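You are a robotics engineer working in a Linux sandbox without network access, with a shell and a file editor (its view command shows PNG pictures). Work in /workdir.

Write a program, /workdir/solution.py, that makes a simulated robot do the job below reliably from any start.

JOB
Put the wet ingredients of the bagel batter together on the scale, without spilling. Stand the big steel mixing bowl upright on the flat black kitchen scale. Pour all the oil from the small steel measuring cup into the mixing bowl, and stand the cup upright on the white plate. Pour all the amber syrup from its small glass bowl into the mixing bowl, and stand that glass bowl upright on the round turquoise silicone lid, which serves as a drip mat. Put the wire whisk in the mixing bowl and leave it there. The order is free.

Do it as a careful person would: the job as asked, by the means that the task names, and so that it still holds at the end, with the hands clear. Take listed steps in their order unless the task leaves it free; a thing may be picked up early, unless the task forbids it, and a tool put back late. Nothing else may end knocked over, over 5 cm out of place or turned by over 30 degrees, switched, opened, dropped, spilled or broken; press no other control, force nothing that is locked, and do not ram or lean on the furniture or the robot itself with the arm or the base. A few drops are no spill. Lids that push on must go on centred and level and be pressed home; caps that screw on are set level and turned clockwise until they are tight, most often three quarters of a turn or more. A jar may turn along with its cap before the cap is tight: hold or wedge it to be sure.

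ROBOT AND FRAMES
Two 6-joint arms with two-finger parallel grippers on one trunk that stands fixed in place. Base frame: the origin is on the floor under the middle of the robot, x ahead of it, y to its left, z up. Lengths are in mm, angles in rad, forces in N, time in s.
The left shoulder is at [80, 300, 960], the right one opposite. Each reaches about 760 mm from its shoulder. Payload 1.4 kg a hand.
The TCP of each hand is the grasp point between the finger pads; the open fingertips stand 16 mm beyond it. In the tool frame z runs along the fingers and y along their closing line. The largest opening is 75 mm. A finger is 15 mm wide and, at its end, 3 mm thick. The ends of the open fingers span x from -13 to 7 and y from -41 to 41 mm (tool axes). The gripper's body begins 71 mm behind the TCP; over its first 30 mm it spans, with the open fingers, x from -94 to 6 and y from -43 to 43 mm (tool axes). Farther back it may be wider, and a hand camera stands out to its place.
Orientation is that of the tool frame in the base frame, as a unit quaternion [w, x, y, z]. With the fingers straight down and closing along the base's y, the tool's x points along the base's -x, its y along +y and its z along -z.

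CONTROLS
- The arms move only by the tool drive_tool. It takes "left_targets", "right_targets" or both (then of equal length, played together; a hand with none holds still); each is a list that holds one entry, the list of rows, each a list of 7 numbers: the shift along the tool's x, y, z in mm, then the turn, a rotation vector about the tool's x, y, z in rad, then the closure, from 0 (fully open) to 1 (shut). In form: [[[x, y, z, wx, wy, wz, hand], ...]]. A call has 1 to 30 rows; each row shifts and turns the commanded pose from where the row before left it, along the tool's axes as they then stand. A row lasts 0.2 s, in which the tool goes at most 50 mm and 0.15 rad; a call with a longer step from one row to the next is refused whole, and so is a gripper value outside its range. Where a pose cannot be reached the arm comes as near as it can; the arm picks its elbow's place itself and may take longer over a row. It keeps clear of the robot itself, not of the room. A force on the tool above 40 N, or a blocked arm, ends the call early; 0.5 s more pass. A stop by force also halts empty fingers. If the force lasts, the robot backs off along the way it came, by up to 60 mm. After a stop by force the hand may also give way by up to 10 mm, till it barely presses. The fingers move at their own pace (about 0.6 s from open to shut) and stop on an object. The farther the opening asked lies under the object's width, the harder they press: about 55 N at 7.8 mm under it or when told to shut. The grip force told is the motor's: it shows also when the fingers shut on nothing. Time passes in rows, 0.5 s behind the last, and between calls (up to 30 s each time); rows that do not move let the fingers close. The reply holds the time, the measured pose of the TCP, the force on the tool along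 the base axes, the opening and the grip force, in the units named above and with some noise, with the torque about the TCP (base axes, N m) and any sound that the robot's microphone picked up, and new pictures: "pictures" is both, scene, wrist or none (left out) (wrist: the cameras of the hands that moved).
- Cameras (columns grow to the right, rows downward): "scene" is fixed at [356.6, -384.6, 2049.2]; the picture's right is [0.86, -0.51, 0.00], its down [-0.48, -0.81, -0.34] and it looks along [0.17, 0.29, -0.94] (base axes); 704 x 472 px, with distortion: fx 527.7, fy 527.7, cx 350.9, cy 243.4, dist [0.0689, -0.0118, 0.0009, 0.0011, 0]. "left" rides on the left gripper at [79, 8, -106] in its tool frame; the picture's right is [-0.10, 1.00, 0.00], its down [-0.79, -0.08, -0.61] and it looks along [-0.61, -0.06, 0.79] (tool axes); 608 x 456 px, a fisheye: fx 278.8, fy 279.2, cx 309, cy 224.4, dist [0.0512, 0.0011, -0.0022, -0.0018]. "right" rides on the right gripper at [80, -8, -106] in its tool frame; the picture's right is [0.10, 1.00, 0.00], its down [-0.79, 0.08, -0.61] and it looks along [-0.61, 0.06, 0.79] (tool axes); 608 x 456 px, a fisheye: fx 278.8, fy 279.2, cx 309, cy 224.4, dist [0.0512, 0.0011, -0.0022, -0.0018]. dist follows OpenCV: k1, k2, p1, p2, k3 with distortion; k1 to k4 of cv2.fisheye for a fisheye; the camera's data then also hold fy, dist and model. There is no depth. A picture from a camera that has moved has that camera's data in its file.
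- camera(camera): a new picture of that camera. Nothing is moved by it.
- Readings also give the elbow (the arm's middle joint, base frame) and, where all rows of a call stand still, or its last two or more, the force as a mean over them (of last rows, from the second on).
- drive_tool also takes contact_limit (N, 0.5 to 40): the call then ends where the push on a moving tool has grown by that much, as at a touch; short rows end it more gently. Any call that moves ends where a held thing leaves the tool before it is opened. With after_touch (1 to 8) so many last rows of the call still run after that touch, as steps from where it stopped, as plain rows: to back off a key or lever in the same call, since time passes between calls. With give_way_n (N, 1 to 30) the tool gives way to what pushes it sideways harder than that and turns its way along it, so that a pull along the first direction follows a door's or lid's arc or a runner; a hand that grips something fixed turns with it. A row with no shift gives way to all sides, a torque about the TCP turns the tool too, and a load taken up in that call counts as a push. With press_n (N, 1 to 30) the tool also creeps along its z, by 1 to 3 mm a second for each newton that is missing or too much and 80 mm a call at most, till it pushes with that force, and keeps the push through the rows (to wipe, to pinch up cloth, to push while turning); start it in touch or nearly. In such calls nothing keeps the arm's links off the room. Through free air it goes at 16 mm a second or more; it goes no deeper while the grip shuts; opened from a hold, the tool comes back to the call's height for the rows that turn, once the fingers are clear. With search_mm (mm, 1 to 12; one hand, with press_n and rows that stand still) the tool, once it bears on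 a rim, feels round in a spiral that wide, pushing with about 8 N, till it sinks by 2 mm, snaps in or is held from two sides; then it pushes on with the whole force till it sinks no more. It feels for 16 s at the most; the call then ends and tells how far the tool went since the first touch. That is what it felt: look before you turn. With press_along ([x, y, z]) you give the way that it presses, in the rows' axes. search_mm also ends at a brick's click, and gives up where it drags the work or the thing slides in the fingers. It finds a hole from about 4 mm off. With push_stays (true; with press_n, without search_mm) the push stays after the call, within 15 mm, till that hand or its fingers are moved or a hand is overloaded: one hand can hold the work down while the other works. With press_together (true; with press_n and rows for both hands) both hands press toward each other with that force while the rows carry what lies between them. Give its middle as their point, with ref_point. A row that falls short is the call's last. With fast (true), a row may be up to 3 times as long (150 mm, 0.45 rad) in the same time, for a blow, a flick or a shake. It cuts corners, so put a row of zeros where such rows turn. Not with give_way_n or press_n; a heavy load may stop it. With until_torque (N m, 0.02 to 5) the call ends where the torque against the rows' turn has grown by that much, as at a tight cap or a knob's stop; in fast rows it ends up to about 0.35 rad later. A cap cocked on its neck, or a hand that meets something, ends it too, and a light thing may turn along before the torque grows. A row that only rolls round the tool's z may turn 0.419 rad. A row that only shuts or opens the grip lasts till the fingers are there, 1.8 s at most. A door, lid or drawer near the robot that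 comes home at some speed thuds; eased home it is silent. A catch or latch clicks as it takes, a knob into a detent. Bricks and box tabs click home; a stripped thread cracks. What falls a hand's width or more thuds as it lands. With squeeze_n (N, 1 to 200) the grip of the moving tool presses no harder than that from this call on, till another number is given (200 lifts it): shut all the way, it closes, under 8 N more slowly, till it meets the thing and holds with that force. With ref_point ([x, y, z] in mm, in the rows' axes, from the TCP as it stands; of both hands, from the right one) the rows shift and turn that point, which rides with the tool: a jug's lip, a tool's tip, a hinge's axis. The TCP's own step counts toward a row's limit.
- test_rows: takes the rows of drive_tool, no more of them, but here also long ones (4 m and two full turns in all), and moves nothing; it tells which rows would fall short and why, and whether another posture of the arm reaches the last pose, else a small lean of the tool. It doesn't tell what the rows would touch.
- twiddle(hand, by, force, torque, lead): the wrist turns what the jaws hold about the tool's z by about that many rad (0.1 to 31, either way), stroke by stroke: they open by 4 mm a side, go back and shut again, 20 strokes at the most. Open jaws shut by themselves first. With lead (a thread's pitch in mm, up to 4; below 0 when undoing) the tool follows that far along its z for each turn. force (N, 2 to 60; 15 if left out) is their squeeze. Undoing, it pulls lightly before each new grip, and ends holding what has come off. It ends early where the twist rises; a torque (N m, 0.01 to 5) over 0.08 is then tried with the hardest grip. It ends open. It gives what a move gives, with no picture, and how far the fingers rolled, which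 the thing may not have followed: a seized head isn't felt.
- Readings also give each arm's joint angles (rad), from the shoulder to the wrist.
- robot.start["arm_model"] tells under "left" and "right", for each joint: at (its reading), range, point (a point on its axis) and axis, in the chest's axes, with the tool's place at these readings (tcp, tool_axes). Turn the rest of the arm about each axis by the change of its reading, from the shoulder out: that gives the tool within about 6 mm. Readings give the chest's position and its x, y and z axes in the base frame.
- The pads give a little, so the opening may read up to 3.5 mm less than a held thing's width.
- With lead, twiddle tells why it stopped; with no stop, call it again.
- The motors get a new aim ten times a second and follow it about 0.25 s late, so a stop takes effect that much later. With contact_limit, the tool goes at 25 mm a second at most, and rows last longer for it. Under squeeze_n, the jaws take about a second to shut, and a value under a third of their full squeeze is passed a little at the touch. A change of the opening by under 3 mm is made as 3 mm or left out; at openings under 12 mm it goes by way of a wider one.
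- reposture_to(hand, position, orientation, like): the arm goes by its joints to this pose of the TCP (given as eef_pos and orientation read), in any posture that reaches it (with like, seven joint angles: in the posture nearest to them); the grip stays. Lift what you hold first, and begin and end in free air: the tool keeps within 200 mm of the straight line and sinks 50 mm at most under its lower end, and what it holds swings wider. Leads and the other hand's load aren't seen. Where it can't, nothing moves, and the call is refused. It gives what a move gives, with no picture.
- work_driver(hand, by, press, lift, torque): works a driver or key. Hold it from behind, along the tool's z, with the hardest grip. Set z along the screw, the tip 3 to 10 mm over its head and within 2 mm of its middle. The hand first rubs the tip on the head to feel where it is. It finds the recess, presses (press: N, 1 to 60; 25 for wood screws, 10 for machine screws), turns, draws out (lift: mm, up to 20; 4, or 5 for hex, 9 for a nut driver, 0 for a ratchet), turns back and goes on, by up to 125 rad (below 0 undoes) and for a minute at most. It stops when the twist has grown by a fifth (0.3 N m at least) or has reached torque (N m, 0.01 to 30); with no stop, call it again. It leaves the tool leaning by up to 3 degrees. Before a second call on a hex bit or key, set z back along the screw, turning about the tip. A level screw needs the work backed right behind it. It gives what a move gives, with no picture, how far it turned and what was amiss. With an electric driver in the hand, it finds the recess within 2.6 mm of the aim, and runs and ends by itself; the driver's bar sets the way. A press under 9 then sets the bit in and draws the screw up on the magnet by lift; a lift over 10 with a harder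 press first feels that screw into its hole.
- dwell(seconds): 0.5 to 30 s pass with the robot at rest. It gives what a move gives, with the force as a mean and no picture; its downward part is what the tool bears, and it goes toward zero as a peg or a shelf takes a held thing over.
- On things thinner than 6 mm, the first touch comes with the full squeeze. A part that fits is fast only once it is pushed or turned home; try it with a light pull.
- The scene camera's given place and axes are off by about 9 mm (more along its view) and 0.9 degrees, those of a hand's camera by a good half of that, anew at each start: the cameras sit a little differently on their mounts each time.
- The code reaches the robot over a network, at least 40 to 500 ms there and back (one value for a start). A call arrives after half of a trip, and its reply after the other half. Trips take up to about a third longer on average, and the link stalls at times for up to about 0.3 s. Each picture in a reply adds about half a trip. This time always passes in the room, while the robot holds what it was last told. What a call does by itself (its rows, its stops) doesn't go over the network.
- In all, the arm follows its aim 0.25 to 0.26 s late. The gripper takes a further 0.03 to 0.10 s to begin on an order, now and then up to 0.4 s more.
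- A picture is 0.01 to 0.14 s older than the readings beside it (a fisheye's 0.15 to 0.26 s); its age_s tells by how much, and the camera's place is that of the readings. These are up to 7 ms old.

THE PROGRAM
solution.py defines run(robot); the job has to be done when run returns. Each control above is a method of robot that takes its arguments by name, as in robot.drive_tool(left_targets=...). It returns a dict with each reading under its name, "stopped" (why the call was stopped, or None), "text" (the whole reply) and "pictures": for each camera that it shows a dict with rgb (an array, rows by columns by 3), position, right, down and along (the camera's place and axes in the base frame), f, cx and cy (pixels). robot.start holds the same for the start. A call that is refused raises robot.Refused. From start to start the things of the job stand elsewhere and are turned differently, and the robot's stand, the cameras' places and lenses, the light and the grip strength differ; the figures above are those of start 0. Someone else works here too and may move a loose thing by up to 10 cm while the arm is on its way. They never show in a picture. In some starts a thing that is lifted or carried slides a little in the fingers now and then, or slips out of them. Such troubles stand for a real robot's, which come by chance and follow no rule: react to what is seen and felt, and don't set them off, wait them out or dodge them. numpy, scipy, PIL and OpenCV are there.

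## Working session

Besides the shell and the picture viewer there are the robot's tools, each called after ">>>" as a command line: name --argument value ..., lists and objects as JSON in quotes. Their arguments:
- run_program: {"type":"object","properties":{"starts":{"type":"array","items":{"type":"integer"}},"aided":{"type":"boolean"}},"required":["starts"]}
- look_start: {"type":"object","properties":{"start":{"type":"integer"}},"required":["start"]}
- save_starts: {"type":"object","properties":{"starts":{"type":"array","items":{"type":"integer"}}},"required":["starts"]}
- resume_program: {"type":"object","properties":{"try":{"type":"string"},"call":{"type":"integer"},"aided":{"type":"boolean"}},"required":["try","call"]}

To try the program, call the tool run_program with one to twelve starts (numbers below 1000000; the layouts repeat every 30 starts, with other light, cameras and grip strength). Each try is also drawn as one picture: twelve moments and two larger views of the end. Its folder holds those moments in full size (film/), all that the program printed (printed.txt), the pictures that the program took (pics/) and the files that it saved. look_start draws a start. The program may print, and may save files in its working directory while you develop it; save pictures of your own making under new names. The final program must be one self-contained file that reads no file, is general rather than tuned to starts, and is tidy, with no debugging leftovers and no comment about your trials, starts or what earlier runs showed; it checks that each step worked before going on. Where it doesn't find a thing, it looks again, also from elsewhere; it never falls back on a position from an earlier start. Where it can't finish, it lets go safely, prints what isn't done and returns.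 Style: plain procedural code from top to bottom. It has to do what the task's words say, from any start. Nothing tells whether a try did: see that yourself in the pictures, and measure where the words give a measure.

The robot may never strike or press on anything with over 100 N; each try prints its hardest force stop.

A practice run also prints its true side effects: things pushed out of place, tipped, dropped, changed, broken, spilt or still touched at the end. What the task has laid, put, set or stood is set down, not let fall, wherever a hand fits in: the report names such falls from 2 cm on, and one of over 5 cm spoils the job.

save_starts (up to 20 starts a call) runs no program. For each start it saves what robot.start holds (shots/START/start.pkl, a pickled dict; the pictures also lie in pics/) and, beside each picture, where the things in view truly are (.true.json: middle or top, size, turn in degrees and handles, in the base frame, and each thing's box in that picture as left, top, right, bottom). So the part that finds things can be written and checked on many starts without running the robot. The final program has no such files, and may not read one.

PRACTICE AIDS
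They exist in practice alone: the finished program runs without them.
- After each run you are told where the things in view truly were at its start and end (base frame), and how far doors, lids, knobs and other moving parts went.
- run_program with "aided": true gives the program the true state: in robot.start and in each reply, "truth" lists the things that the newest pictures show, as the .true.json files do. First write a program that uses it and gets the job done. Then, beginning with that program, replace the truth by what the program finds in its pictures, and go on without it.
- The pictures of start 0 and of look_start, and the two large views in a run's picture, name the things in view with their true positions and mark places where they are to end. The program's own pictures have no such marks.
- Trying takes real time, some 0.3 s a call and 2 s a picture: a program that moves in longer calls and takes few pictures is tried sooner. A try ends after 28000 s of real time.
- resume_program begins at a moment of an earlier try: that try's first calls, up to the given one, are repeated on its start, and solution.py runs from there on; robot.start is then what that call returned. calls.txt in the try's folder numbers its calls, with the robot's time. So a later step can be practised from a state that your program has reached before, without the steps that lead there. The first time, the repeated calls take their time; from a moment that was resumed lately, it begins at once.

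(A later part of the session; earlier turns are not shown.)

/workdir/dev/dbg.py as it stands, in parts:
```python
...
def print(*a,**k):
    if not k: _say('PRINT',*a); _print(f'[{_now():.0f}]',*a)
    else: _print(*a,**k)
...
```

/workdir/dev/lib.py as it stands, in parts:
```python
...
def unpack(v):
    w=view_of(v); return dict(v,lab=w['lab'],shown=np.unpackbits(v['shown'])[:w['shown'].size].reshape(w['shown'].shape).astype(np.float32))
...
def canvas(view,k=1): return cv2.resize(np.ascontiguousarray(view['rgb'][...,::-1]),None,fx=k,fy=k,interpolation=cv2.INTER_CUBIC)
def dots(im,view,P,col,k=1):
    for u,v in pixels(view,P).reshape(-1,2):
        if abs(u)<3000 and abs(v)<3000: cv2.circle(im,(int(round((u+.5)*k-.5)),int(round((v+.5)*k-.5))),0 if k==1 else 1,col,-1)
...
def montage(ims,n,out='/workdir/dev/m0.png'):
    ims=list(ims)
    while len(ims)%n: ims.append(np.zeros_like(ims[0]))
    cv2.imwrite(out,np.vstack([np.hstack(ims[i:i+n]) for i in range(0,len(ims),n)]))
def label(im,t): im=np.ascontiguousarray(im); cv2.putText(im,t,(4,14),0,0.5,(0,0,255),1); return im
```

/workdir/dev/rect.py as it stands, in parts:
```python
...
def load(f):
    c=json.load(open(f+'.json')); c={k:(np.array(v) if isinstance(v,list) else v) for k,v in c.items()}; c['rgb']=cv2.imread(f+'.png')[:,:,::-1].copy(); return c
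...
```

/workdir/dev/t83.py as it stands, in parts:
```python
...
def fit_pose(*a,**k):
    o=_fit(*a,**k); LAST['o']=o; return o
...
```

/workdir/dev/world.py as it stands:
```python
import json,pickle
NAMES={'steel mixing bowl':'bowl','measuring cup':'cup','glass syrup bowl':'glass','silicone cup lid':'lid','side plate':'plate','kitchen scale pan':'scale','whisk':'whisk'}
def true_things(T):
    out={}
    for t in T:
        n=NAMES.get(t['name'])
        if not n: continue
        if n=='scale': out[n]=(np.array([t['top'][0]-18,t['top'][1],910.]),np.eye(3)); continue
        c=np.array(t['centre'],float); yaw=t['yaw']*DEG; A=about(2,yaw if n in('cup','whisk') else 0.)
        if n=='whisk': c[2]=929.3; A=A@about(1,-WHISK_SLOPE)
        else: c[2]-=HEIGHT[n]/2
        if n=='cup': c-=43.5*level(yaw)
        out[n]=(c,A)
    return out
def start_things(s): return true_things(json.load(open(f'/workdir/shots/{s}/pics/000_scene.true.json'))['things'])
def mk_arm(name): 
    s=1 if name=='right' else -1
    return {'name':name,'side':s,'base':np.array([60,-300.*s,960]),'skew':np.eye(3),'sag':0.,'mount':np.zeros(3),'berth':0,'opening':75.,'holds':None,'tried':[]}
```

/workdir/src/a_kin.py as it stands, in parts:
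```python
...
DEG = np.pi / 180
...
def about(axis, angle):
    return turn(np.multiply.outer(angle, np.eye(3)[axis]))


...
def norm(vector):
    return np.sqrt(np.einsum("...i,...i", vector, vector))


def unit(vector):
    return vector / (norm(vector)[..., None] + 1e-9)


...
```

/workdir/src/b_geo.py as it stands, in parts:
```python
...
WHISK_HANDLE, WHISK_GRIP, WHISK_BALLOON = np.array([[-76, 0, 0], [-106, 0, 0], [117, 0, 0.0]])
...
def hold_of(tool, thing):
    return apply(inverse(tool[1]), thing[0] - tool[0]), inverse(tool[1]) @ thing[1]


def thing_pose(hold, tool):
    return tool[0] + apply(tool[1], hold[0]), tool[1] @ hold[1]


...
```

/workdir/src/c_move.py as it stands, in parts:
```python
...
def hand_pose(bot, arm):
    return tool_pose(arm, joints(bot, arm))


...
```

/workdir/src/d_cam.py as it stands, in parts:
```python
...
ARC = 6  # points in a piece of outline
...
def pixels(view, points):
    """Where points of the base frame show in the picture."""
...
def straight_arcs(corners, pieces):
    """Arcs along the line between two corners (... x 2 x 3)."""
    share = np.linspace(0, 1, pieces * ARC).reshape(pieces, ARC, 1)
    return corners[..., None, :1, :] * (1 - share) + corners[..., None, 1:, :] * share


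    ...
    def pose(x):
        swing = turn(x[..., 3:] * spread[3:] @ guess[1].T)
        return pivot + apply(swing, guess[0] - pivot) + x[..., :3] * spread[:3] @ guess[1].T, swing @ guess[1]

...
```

View /workdir/dev/m0.png

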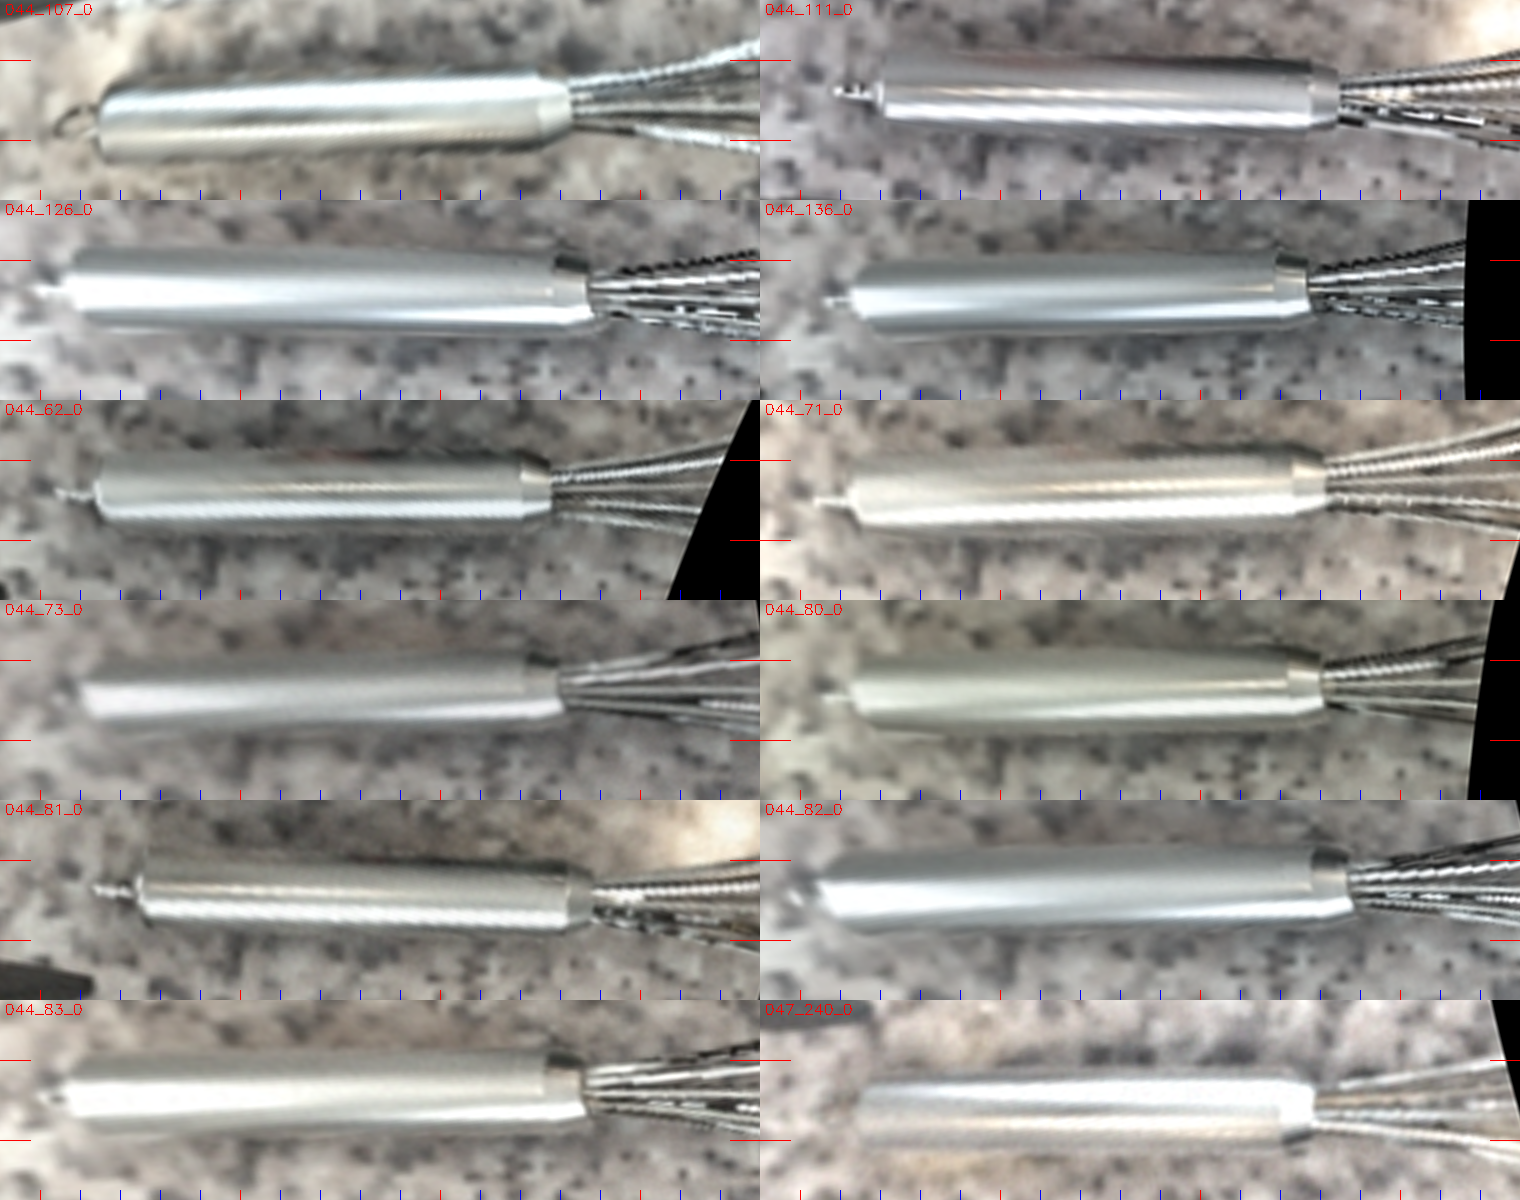

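```bash
cd /workdir && cat > dev/t88.py <<'EOF'
exec(open('/workdir/dev/lib.py').read())
import json
R=float(sys.argv[1]) if len(sys.argv)>1 else 10.2
# x, radius, share of the way round to the grazing line
HANDLE_ARCS=np.vstack([straight_arcs(np.array([[[-131,R,s],[-28,R,s]] for s in (1,-1)]),5).reshape(-1,ARC,3),
   straight_arcs(np.array([[[x,r,-0.8],[x,r,0.8]] for x,r in ((-134,R-0.5),(-26,R),(-18,8))]),1).reshape(-1,ARC,3)])
_outline=outline
def outline(name,eye):
    if name!='whisk': return _outline(name,eye)
    x,r,share=np.moveaxis(HANDLE_ARCS,-1,0)
    angle=np.arctan2(eye[:,2],eye[:,1])[:,None,None]+share*np.arccos(R/norm(eye[:,1:]))[:,None,None]
    return np.stack([x+0*angle,r*np.cos(angle),r*np.sin(angle)],-1)
def overlay(v,pose,col,im=None):
    im=canvas(v) if im is None else im
    dots(im,v,outline('whisk',((v['position']-pose[0])@pose[1])[None])@pose[1].T+pose[0],col); return im
def pivot_of(hold): return np.arctan2(hold[1][2,0],abs(hold[1][0,0]))/DEG
def square(hold):
    x=unit(hold[1][:,0]*[1,0,1]); y=np.array([0,1.,0])*np.sign(hold[1][1,1]); A=np.stack([x,y,np.cross(x,y)],-1)
    g=(hold[0]+hold[1]@WHISK_GRIP)*[1,0,1]; return g-A@WHISK_GRIP,A
if __name__=='__main__':
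  D=pickle.load(open('/workdir/dev/held.pkl','rb')); ims=[]; rows=[]
  for d in D:
    v=unpack(d['view']); arm=d['arm']; bot={'readings':d['readings']}; tool=hand_pose(bot,arm); h0=square(arm['hold']); out=[]
    for off in (0,-18,18):
        S=about(1,off*DEG); g=h0[0]+h0[1]@WHISK_GRIP; h=(g+S@(h0[0]-g),S@h0[1]); guess=thing_pose(h,tool)
        p,c=fit_pose(v,'whisk',guess,(10,1.2,4,0,14,1.5),guess[0]+guess[1]@WHISK_GRIP); h1=hold_of(tool,p)
        tip=(np.array([0,0,8.])-h1[0])@h1[1]; out.append((pivot_of(h1)-pivot_of(h0),tip[0],(np.array([0,0,16.])-h1[0])@h1[1][:,2],c))
        if off==0: ims.append(label(overlay(v,p,(0,0,255))[:330,220:400],d['id']))
    rows.append(out[0]); print(d['id'],f"plan {pivot_of(h0):.0f} |",' | '.join('dp %.0f x %.0f depth %.0f c %.2f'%o for o in out),flush=True)
  print(np.median(rows,0),np.std(rows,0)); montage(ims,10)
EOF
python3 dev/t88.py
```

```text
044_107 plan 6 | dp 5 x -109 depth -5 c 0.49 | dp 8 x -110 depth -5 c 0.49 | dp -62 x -108 depth 0 c 0.83
044_111 plan 6 | dp 9 x -103 depth -8 c 0.49 | dp 10 x -104 depth -8 c 0.49 | dp -55 x -95 depth -18 c 0.74
044_126 plan -18 | dp -41 x -110 depth 5 c 0.84 | dp 12 x -120 depth -3 c 0.53 | dp -40 x -109 depth 4 c 0.84
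044_136 plan -12 | dp 5 x -102 depth -6 c 0.46 | dp 15 x -100 depth -8 c 0.47 | dp -48 x -112 depth 9 c 0.83
044_62 plan -2 | dp 5 x -121 depth -11 c 0.47 | dp 19 x -123 depth -15 c 0.45 | dp -6 x -109 depth -10 c 0.40
044_71 plan 0 | dp 5 x -110 depth -9 c 0.42 | dp 6 x -110 depth -9 c 0.42 | dp -8 x -103 depth -8 c 0.41
044_73 plan -21 | dp -38 x -104 depth 7 c 0.74 | dp 3 x -117 depth -1 c 0.49 | dp -38 x -113 depth 8 c 0.77
044_80 plan -9 | dp 12 x -107 depth -7 c 0.46 | dp 13 x -107 depth -7 c 0.46 | dp -51 x -116 depth 5 c 0.79
044_81 plan 6 | dp 11 x -104 depth -5 c 0.51 | dp 13 x -104 depth -6 c 0.51 | dp -62 x -119 depth 1 c 0.60
044_82 plan -24 | dp -36 x -122 depth 9 c 0.79 | dp 9 x -108 depth -8 c 0.50 | dp -33 x -98 depth -4 c 0.79
044_83 plan -22 | dp 6 x -109 depth -2 c 0.58 | dp 8 x -114 depth -5 c 0.56 | dp -37 x -115 depth 7 c 0.79
047_240 plan -0 | dp 4 x -122 depth -11 c 0.50 | dp 52 x -132 depth -24 c 0.49 | dp -62 x -113 depth 11 c 0.82
047_241 plan -2 | dp -8 x -112 depth -9 c 0.46 | dp 26 x -120 depth -9 c 0.45 | dp -57 x -109 depth 3 c 0.75
047_242 plan -3 | dp 5 x -111 depth -6 c 0.44 | dp 6 x -111 depth -5 c 0.44 | dp -56 x -117 depth 4 c 0.74
047_244 plan -11 | dp -2 x -98 depth -4 c 0.48 | dp 29 x -118 depth -6 c 0.52 | dp -2 x -98 depth -4 c 0.47
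047_245 plan 17 | dp 6 x -126 depth -10 c 0.60 | dp 1 x -113 depth -9 c 0.54 | dp 40 x -86 depth -0 c 0.75
047_246 plan -19 | dp -39 x -108 depth 3 c 0.84 | dp 14 x -120 depth -5 c 0.56 | dp -39 x -106 depth 3 c 0.84
047_247 plan -0 | dp 11 x -105 depth -7 c 0.45 | dp 15 x -104 depth -11 c 0.44 | dp 8 x -104 depth -5 c 0.45
047_248 plan 5 | dp 7 x -97 depth -4 c 0.47 | dp 9 x -98 depth -4 c 0.49 | dp 7 x -97 depth -4 c 0.47
047_249 plan -23 | dp -38 x -124 depth 11 c 0.80 | dp -39 x -122 depth 12 c 0.80 | dp -38 x -121 depth 12 c 0.80
047_250 plan -3 | dp 4 x -112 depth -10 c 0.39 | dp 24 x -112 depth -8 c 0.39 | dp -57 x -109 depth 7 c 0.67
047_251 plan -0 | dp 9 x -107 depth -12 c 0.49 | dp 32 x -118 depth -11 c 0.47 | dp 5 x -107 depth -9 c 0.48
047_252 plan -1 | dp -1 x -110 depth -9 c 0.48 | dp 26 x -115 depth -10 c 0.48 | dp -5 x -110 depth -11 c 0.50
048_253 plan -19 | dp 9 x -104 depth -9 c 0.52 | dp 9 x -104 depth -9 c 0.52 | dp -38 x -115 depth 2 c 0.79
048_254 plan 0 | dp 6 x -105 depth -6 c 0.45 | dp 7 x -105 depth -6 c 0.45 | dp 5 x -105 depth -5 c 0.45
048_255 plan 6 | dp 1 x -103 depth -7 c 0.44 | dp 30 x -120 depth -8 c 0.47 | dp -10 x -102 depth -8 c 0.42
048_256 plan -12 | dp 11 x -104 depth -10 c 0.43 | dp 11 x -104 depth -10 c 0.43 | dp -47 x -111 depth 2 c 0.83
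048_257 plan 5 | dp 7 x -109 depth -6 c 0.48 | dp 10 x -111 depth -4 c 0.48 | dp 6 x -109 depth -6 c 0.47
048_258 plan 8 | dp 24 x -118 depth -11 c 0.41 | dp 28 x -122 depth -11 c 0.45 | dp -2 x -107 depth -8 c 0.41
048_259 plan -1 | dp -1 x -109 depth -9 c 0.38 | dp 21 x -112 depth -9 c 0.44 | dp -1 x -107 depth -11 c 0.39
048_260 plan -7 | dp 8 x -106 depth -6 c 0.43 | dp 11 x -105 depth -8 c 0.44 | dp -47 x -111 depth 3 c 0.83
048_261 plan -22 | dp 2 x -120 depth -3 c 0.58 | dp 2 x -120 depth -3 c 0.58 | dp -35 x -100 depth -6 c 0.81
048_262 plan -12 | dp 9 x -115 depth -8 c 0.57 | dp 10 x -115 depth -8 c 0.57 | dp -44 x -111 depth 1 c 0.83
048_263 plan -22 | dp -38 x -119 depth 7 c 0.80 | dp 14 x -119 depth -5 c 0.59 | dp -38 x -118 depth 7 c 0.80
048_264 plan 17 | dp 8 x -129 depth -15 c 0.62 | dp 11 x -125 depth -19 c 0.62 | dp 44 x -101 depth -4 c 0.75
052_231 plan 6 | dp 18 x -112 depth -12 c 0.51 | dp 19 x -112 depth -13 c 0.52 | dp -57 x -106 depth -9 c 0.74
052_64805 plan 16 | dp 39 x -112 depth -11 c 0.67 | dp 39 x -111 depth -11 c 0.75 | dp 39 x -118 depth -11 c 0.81
052_7106 plan -3 | dp 8 x -106 depth -12 c 0.44 | dp 37 x -119 depth -11 c 0.46 | dp -60 x -124 depth 19 c 0.70
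052_9117 plan 5 | dp -3 x -108 depth -10 c 0.50 | dp -3 x -107 depth -9 c 0.49 | dp -3 x -108 depth -9 c 0.50
[   5.5 -108.8   -7.1    0.5] [18.   7.6  6.2  0.1]/workdir/dev/t88.py:11: RuntimeWarning: invalid value encountered in arccos
  angle=np.arctan2(eye[:,2],eye[:,1])[:,None,None]+share*np.arccos(R/norm(eye[:,1:]))[:,None,None]
```

View /workdir/dev/m0.png

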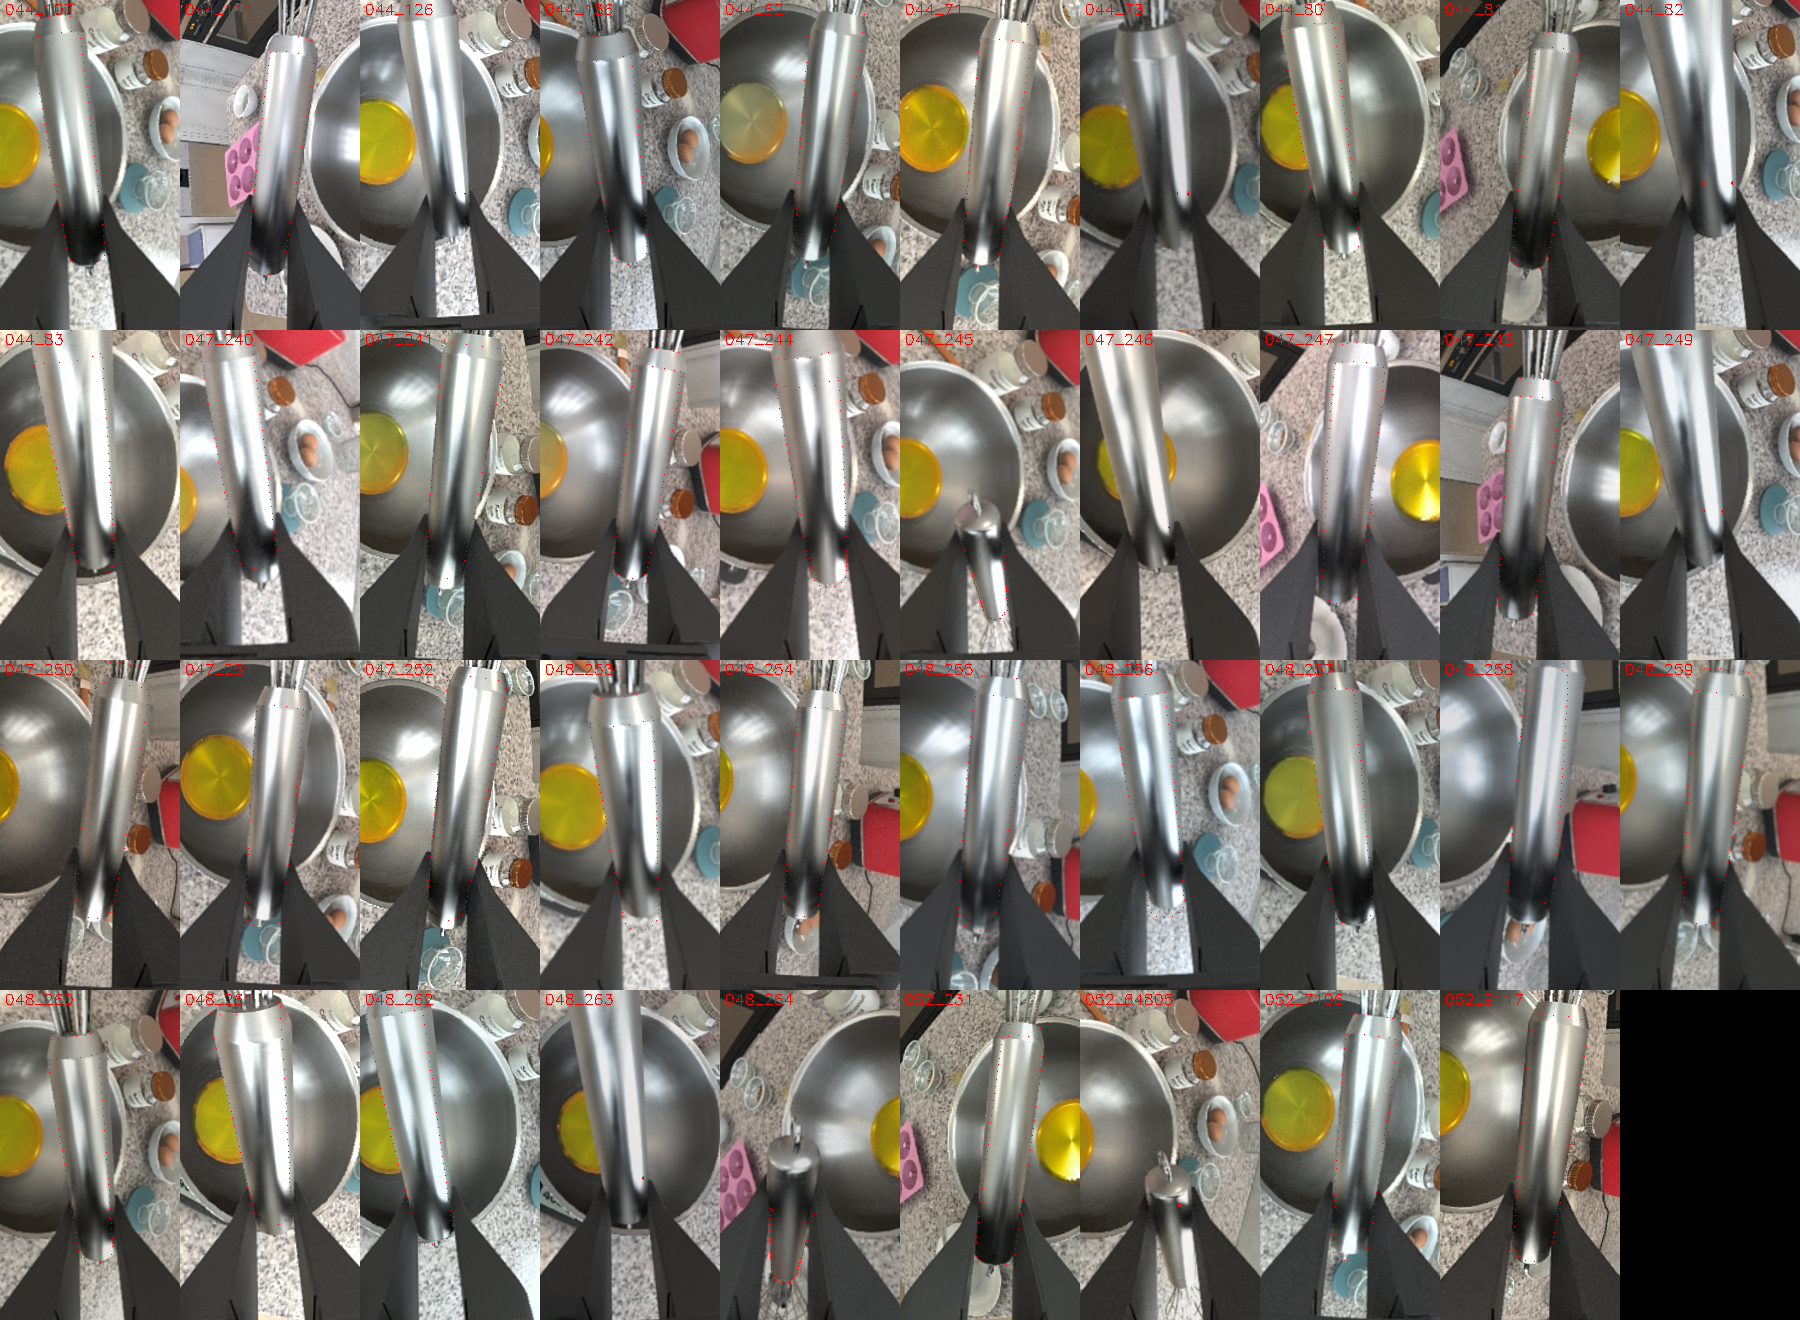

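```bash
cd /workdir && cat > dev/t89.py <<'EOF'
exec(open('/workdir/dev/t88.py').read().split("if __name__")[0].replace("float(sys.argv[1]) if len(sys.argv)>1 else 10.2","10.2"))
D=pickle.load(open('/workdir/dev/held.pkl','rb')); ims=[]
def rect(v,pose,xs=np.arange(-145,0,.4),us=np.arange(-18,18,.25)):
    eye=(v['position']-pose[0])@pose[1]; f=np.arctan2(eye[2],eye[1]); dist=norm(eye[1:])
    X,U=np.meshgrid(xs[::-1],us,indexing='ij'); a=f+np.arccos(U/dist)
    P=np.stack([X,np.abs(U)*np.cos(np.where(U>0,a,f-np.arccos(np.abs(U)/dist))),np.abs(U)*np.sin(np.where(U>0,a,f-np.arccos(np.abs(U)/dist)))],-1)
    return cv2.remap(np.ascontiguousarray(v['rgb'][...,::-1]),pixels(v,pose[0]+P@pose[1].T).astype(np.float32),None,cv2.INTER_CUBIC)
for d in D[:33]:
    v=d['view']; arm=d['arm']; tool=hand_pose({'readings':d['readings']},arm)
    im=rect(v,thing_pose(square(arm['hold']),tool))
    for u in (-10,10):
        for y in range(0,360,50): im[y:y+3,int((u+18)*4)]=(0,0,255)
    ims.append(label(im,d['id']))
montage(ims,11)
EOF
python3 dev/t89.py
```

```text
(no output)
```

View /workdir/dev/m0.png

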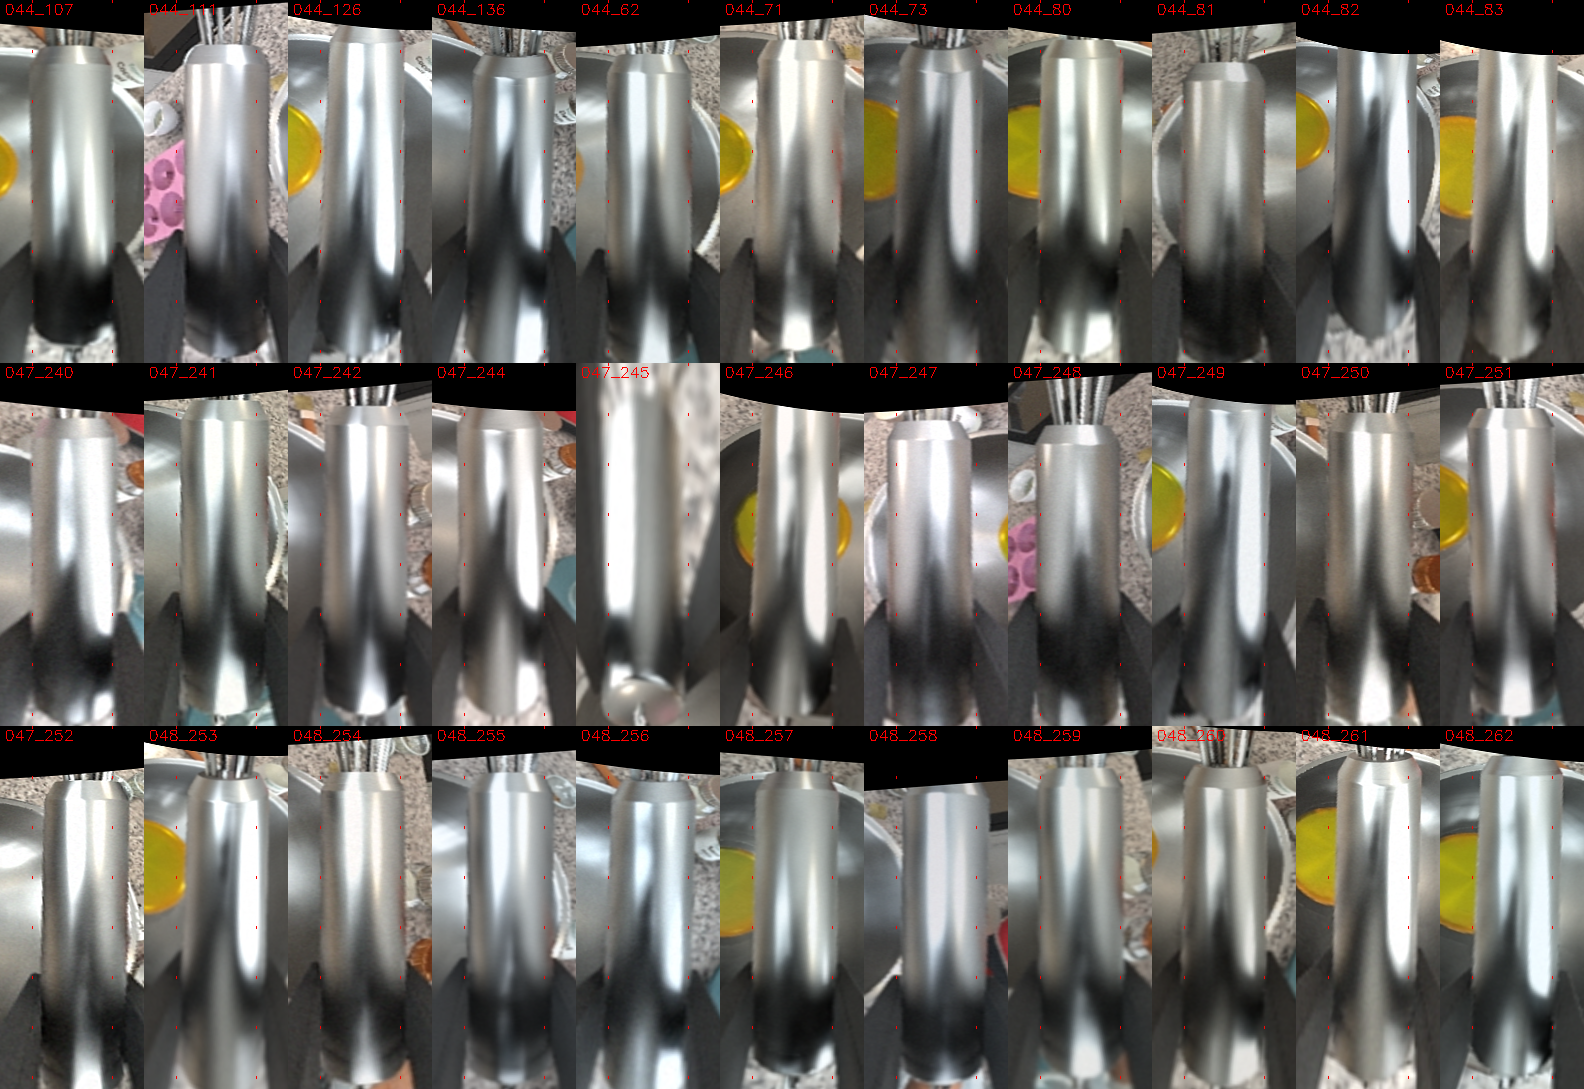

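```bash
cd /workdir; ls; ls src dev old; wc -l src/*.py; cat dev/mk.sh
```

```text
__pycache__
dev
old
pics
runs
shots
solution.py
src
start0
dev:
all.txt
base.py
dbg.py
e1.py
e10.py
e11.py
e2.py
e3.py
e4.py
e5.py
e6.py
e7.py
e8.py
e9.py
ed.py
endpics.py
ends.py
fake.py
fits.py
handles.pkl
held.pkl
kin0.py
lib.py
lying.pkl
m0.png
m1.png
m2.png
m3.png
m4.png
m5.png
m6.png
mk.sh
mont.py
o1.txt
o2.txt
p1.py
p2.py
p3.py
reach.py
rect.py
seq.py
show.py
show.sh
t1.py
t10.py
t11.py
t12.py
t13.py
t14.py
t15.py
t16.py
t17.py
t18.py
t19.py
t2.py
t20.py
t21.py
t22.py
t23.py
t24.py
t25.py
t26.py
t27.py
t28.py
t29.py
t3.py
t30.py
t31.py
t32.py
t33.py
t34.py
t35.py
t36.py
t37.py
t38.py
t39.py
t4.py
t40.py
t41.py
t42.py
t43.py
t44.py
t45.py
t46.py
t47.py
t48.py
t49.py
t5.py
t50.py
t51.py
t52.py
t53.py
t54.py
t55.py
t56.py
t57.py
t58.py
t59.py
t6.py
t60.py
t61.py
t62.py
t63.py
t64.py
t65.py
t66.py
t67.py
t68.py
t69.py
t7.py
t70.py
t71.py
t72.py
t8.py
t80.py
t81.py
t82.py
t83.py
t83_13609.pkl
t83_13610.pkl
t84.py
t85.py
t86.py
t87.py
t88.py
t89.py
t9.py
whisk_views.pkl
world.py
z.png

old:
a_kin.py
b_geo.py
c_move.py
d_cam.py
e_fit.py
final_v20.py
final_v21.py
sol016.py
v14
v16
v17
v18
v19
v20
v21

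src:
a_kin.py
b_geo.py
c_move.py
d_cam.py
e_scene.py
f_plan.py
g_job.py
  148 src/a_kin.py
  175 src/b_geo.py
  158 src/c_move.py
  208 src/d_cam.py
  201 src/e_scene.py
  186 src/f_plan.py
  343 src/g_job.py
 1419 total
#!/bin/bash
# mk.sh final | mk.sh [extra files]
cd /workdir
if [ "$1" = final ]; then cat src/*.py > solution.py; else cat src/*.py dev/world.py dev/dbg.py "$@" > solution.py; fi
python3 -m py_compile solution.py && wc -l solution.py
```

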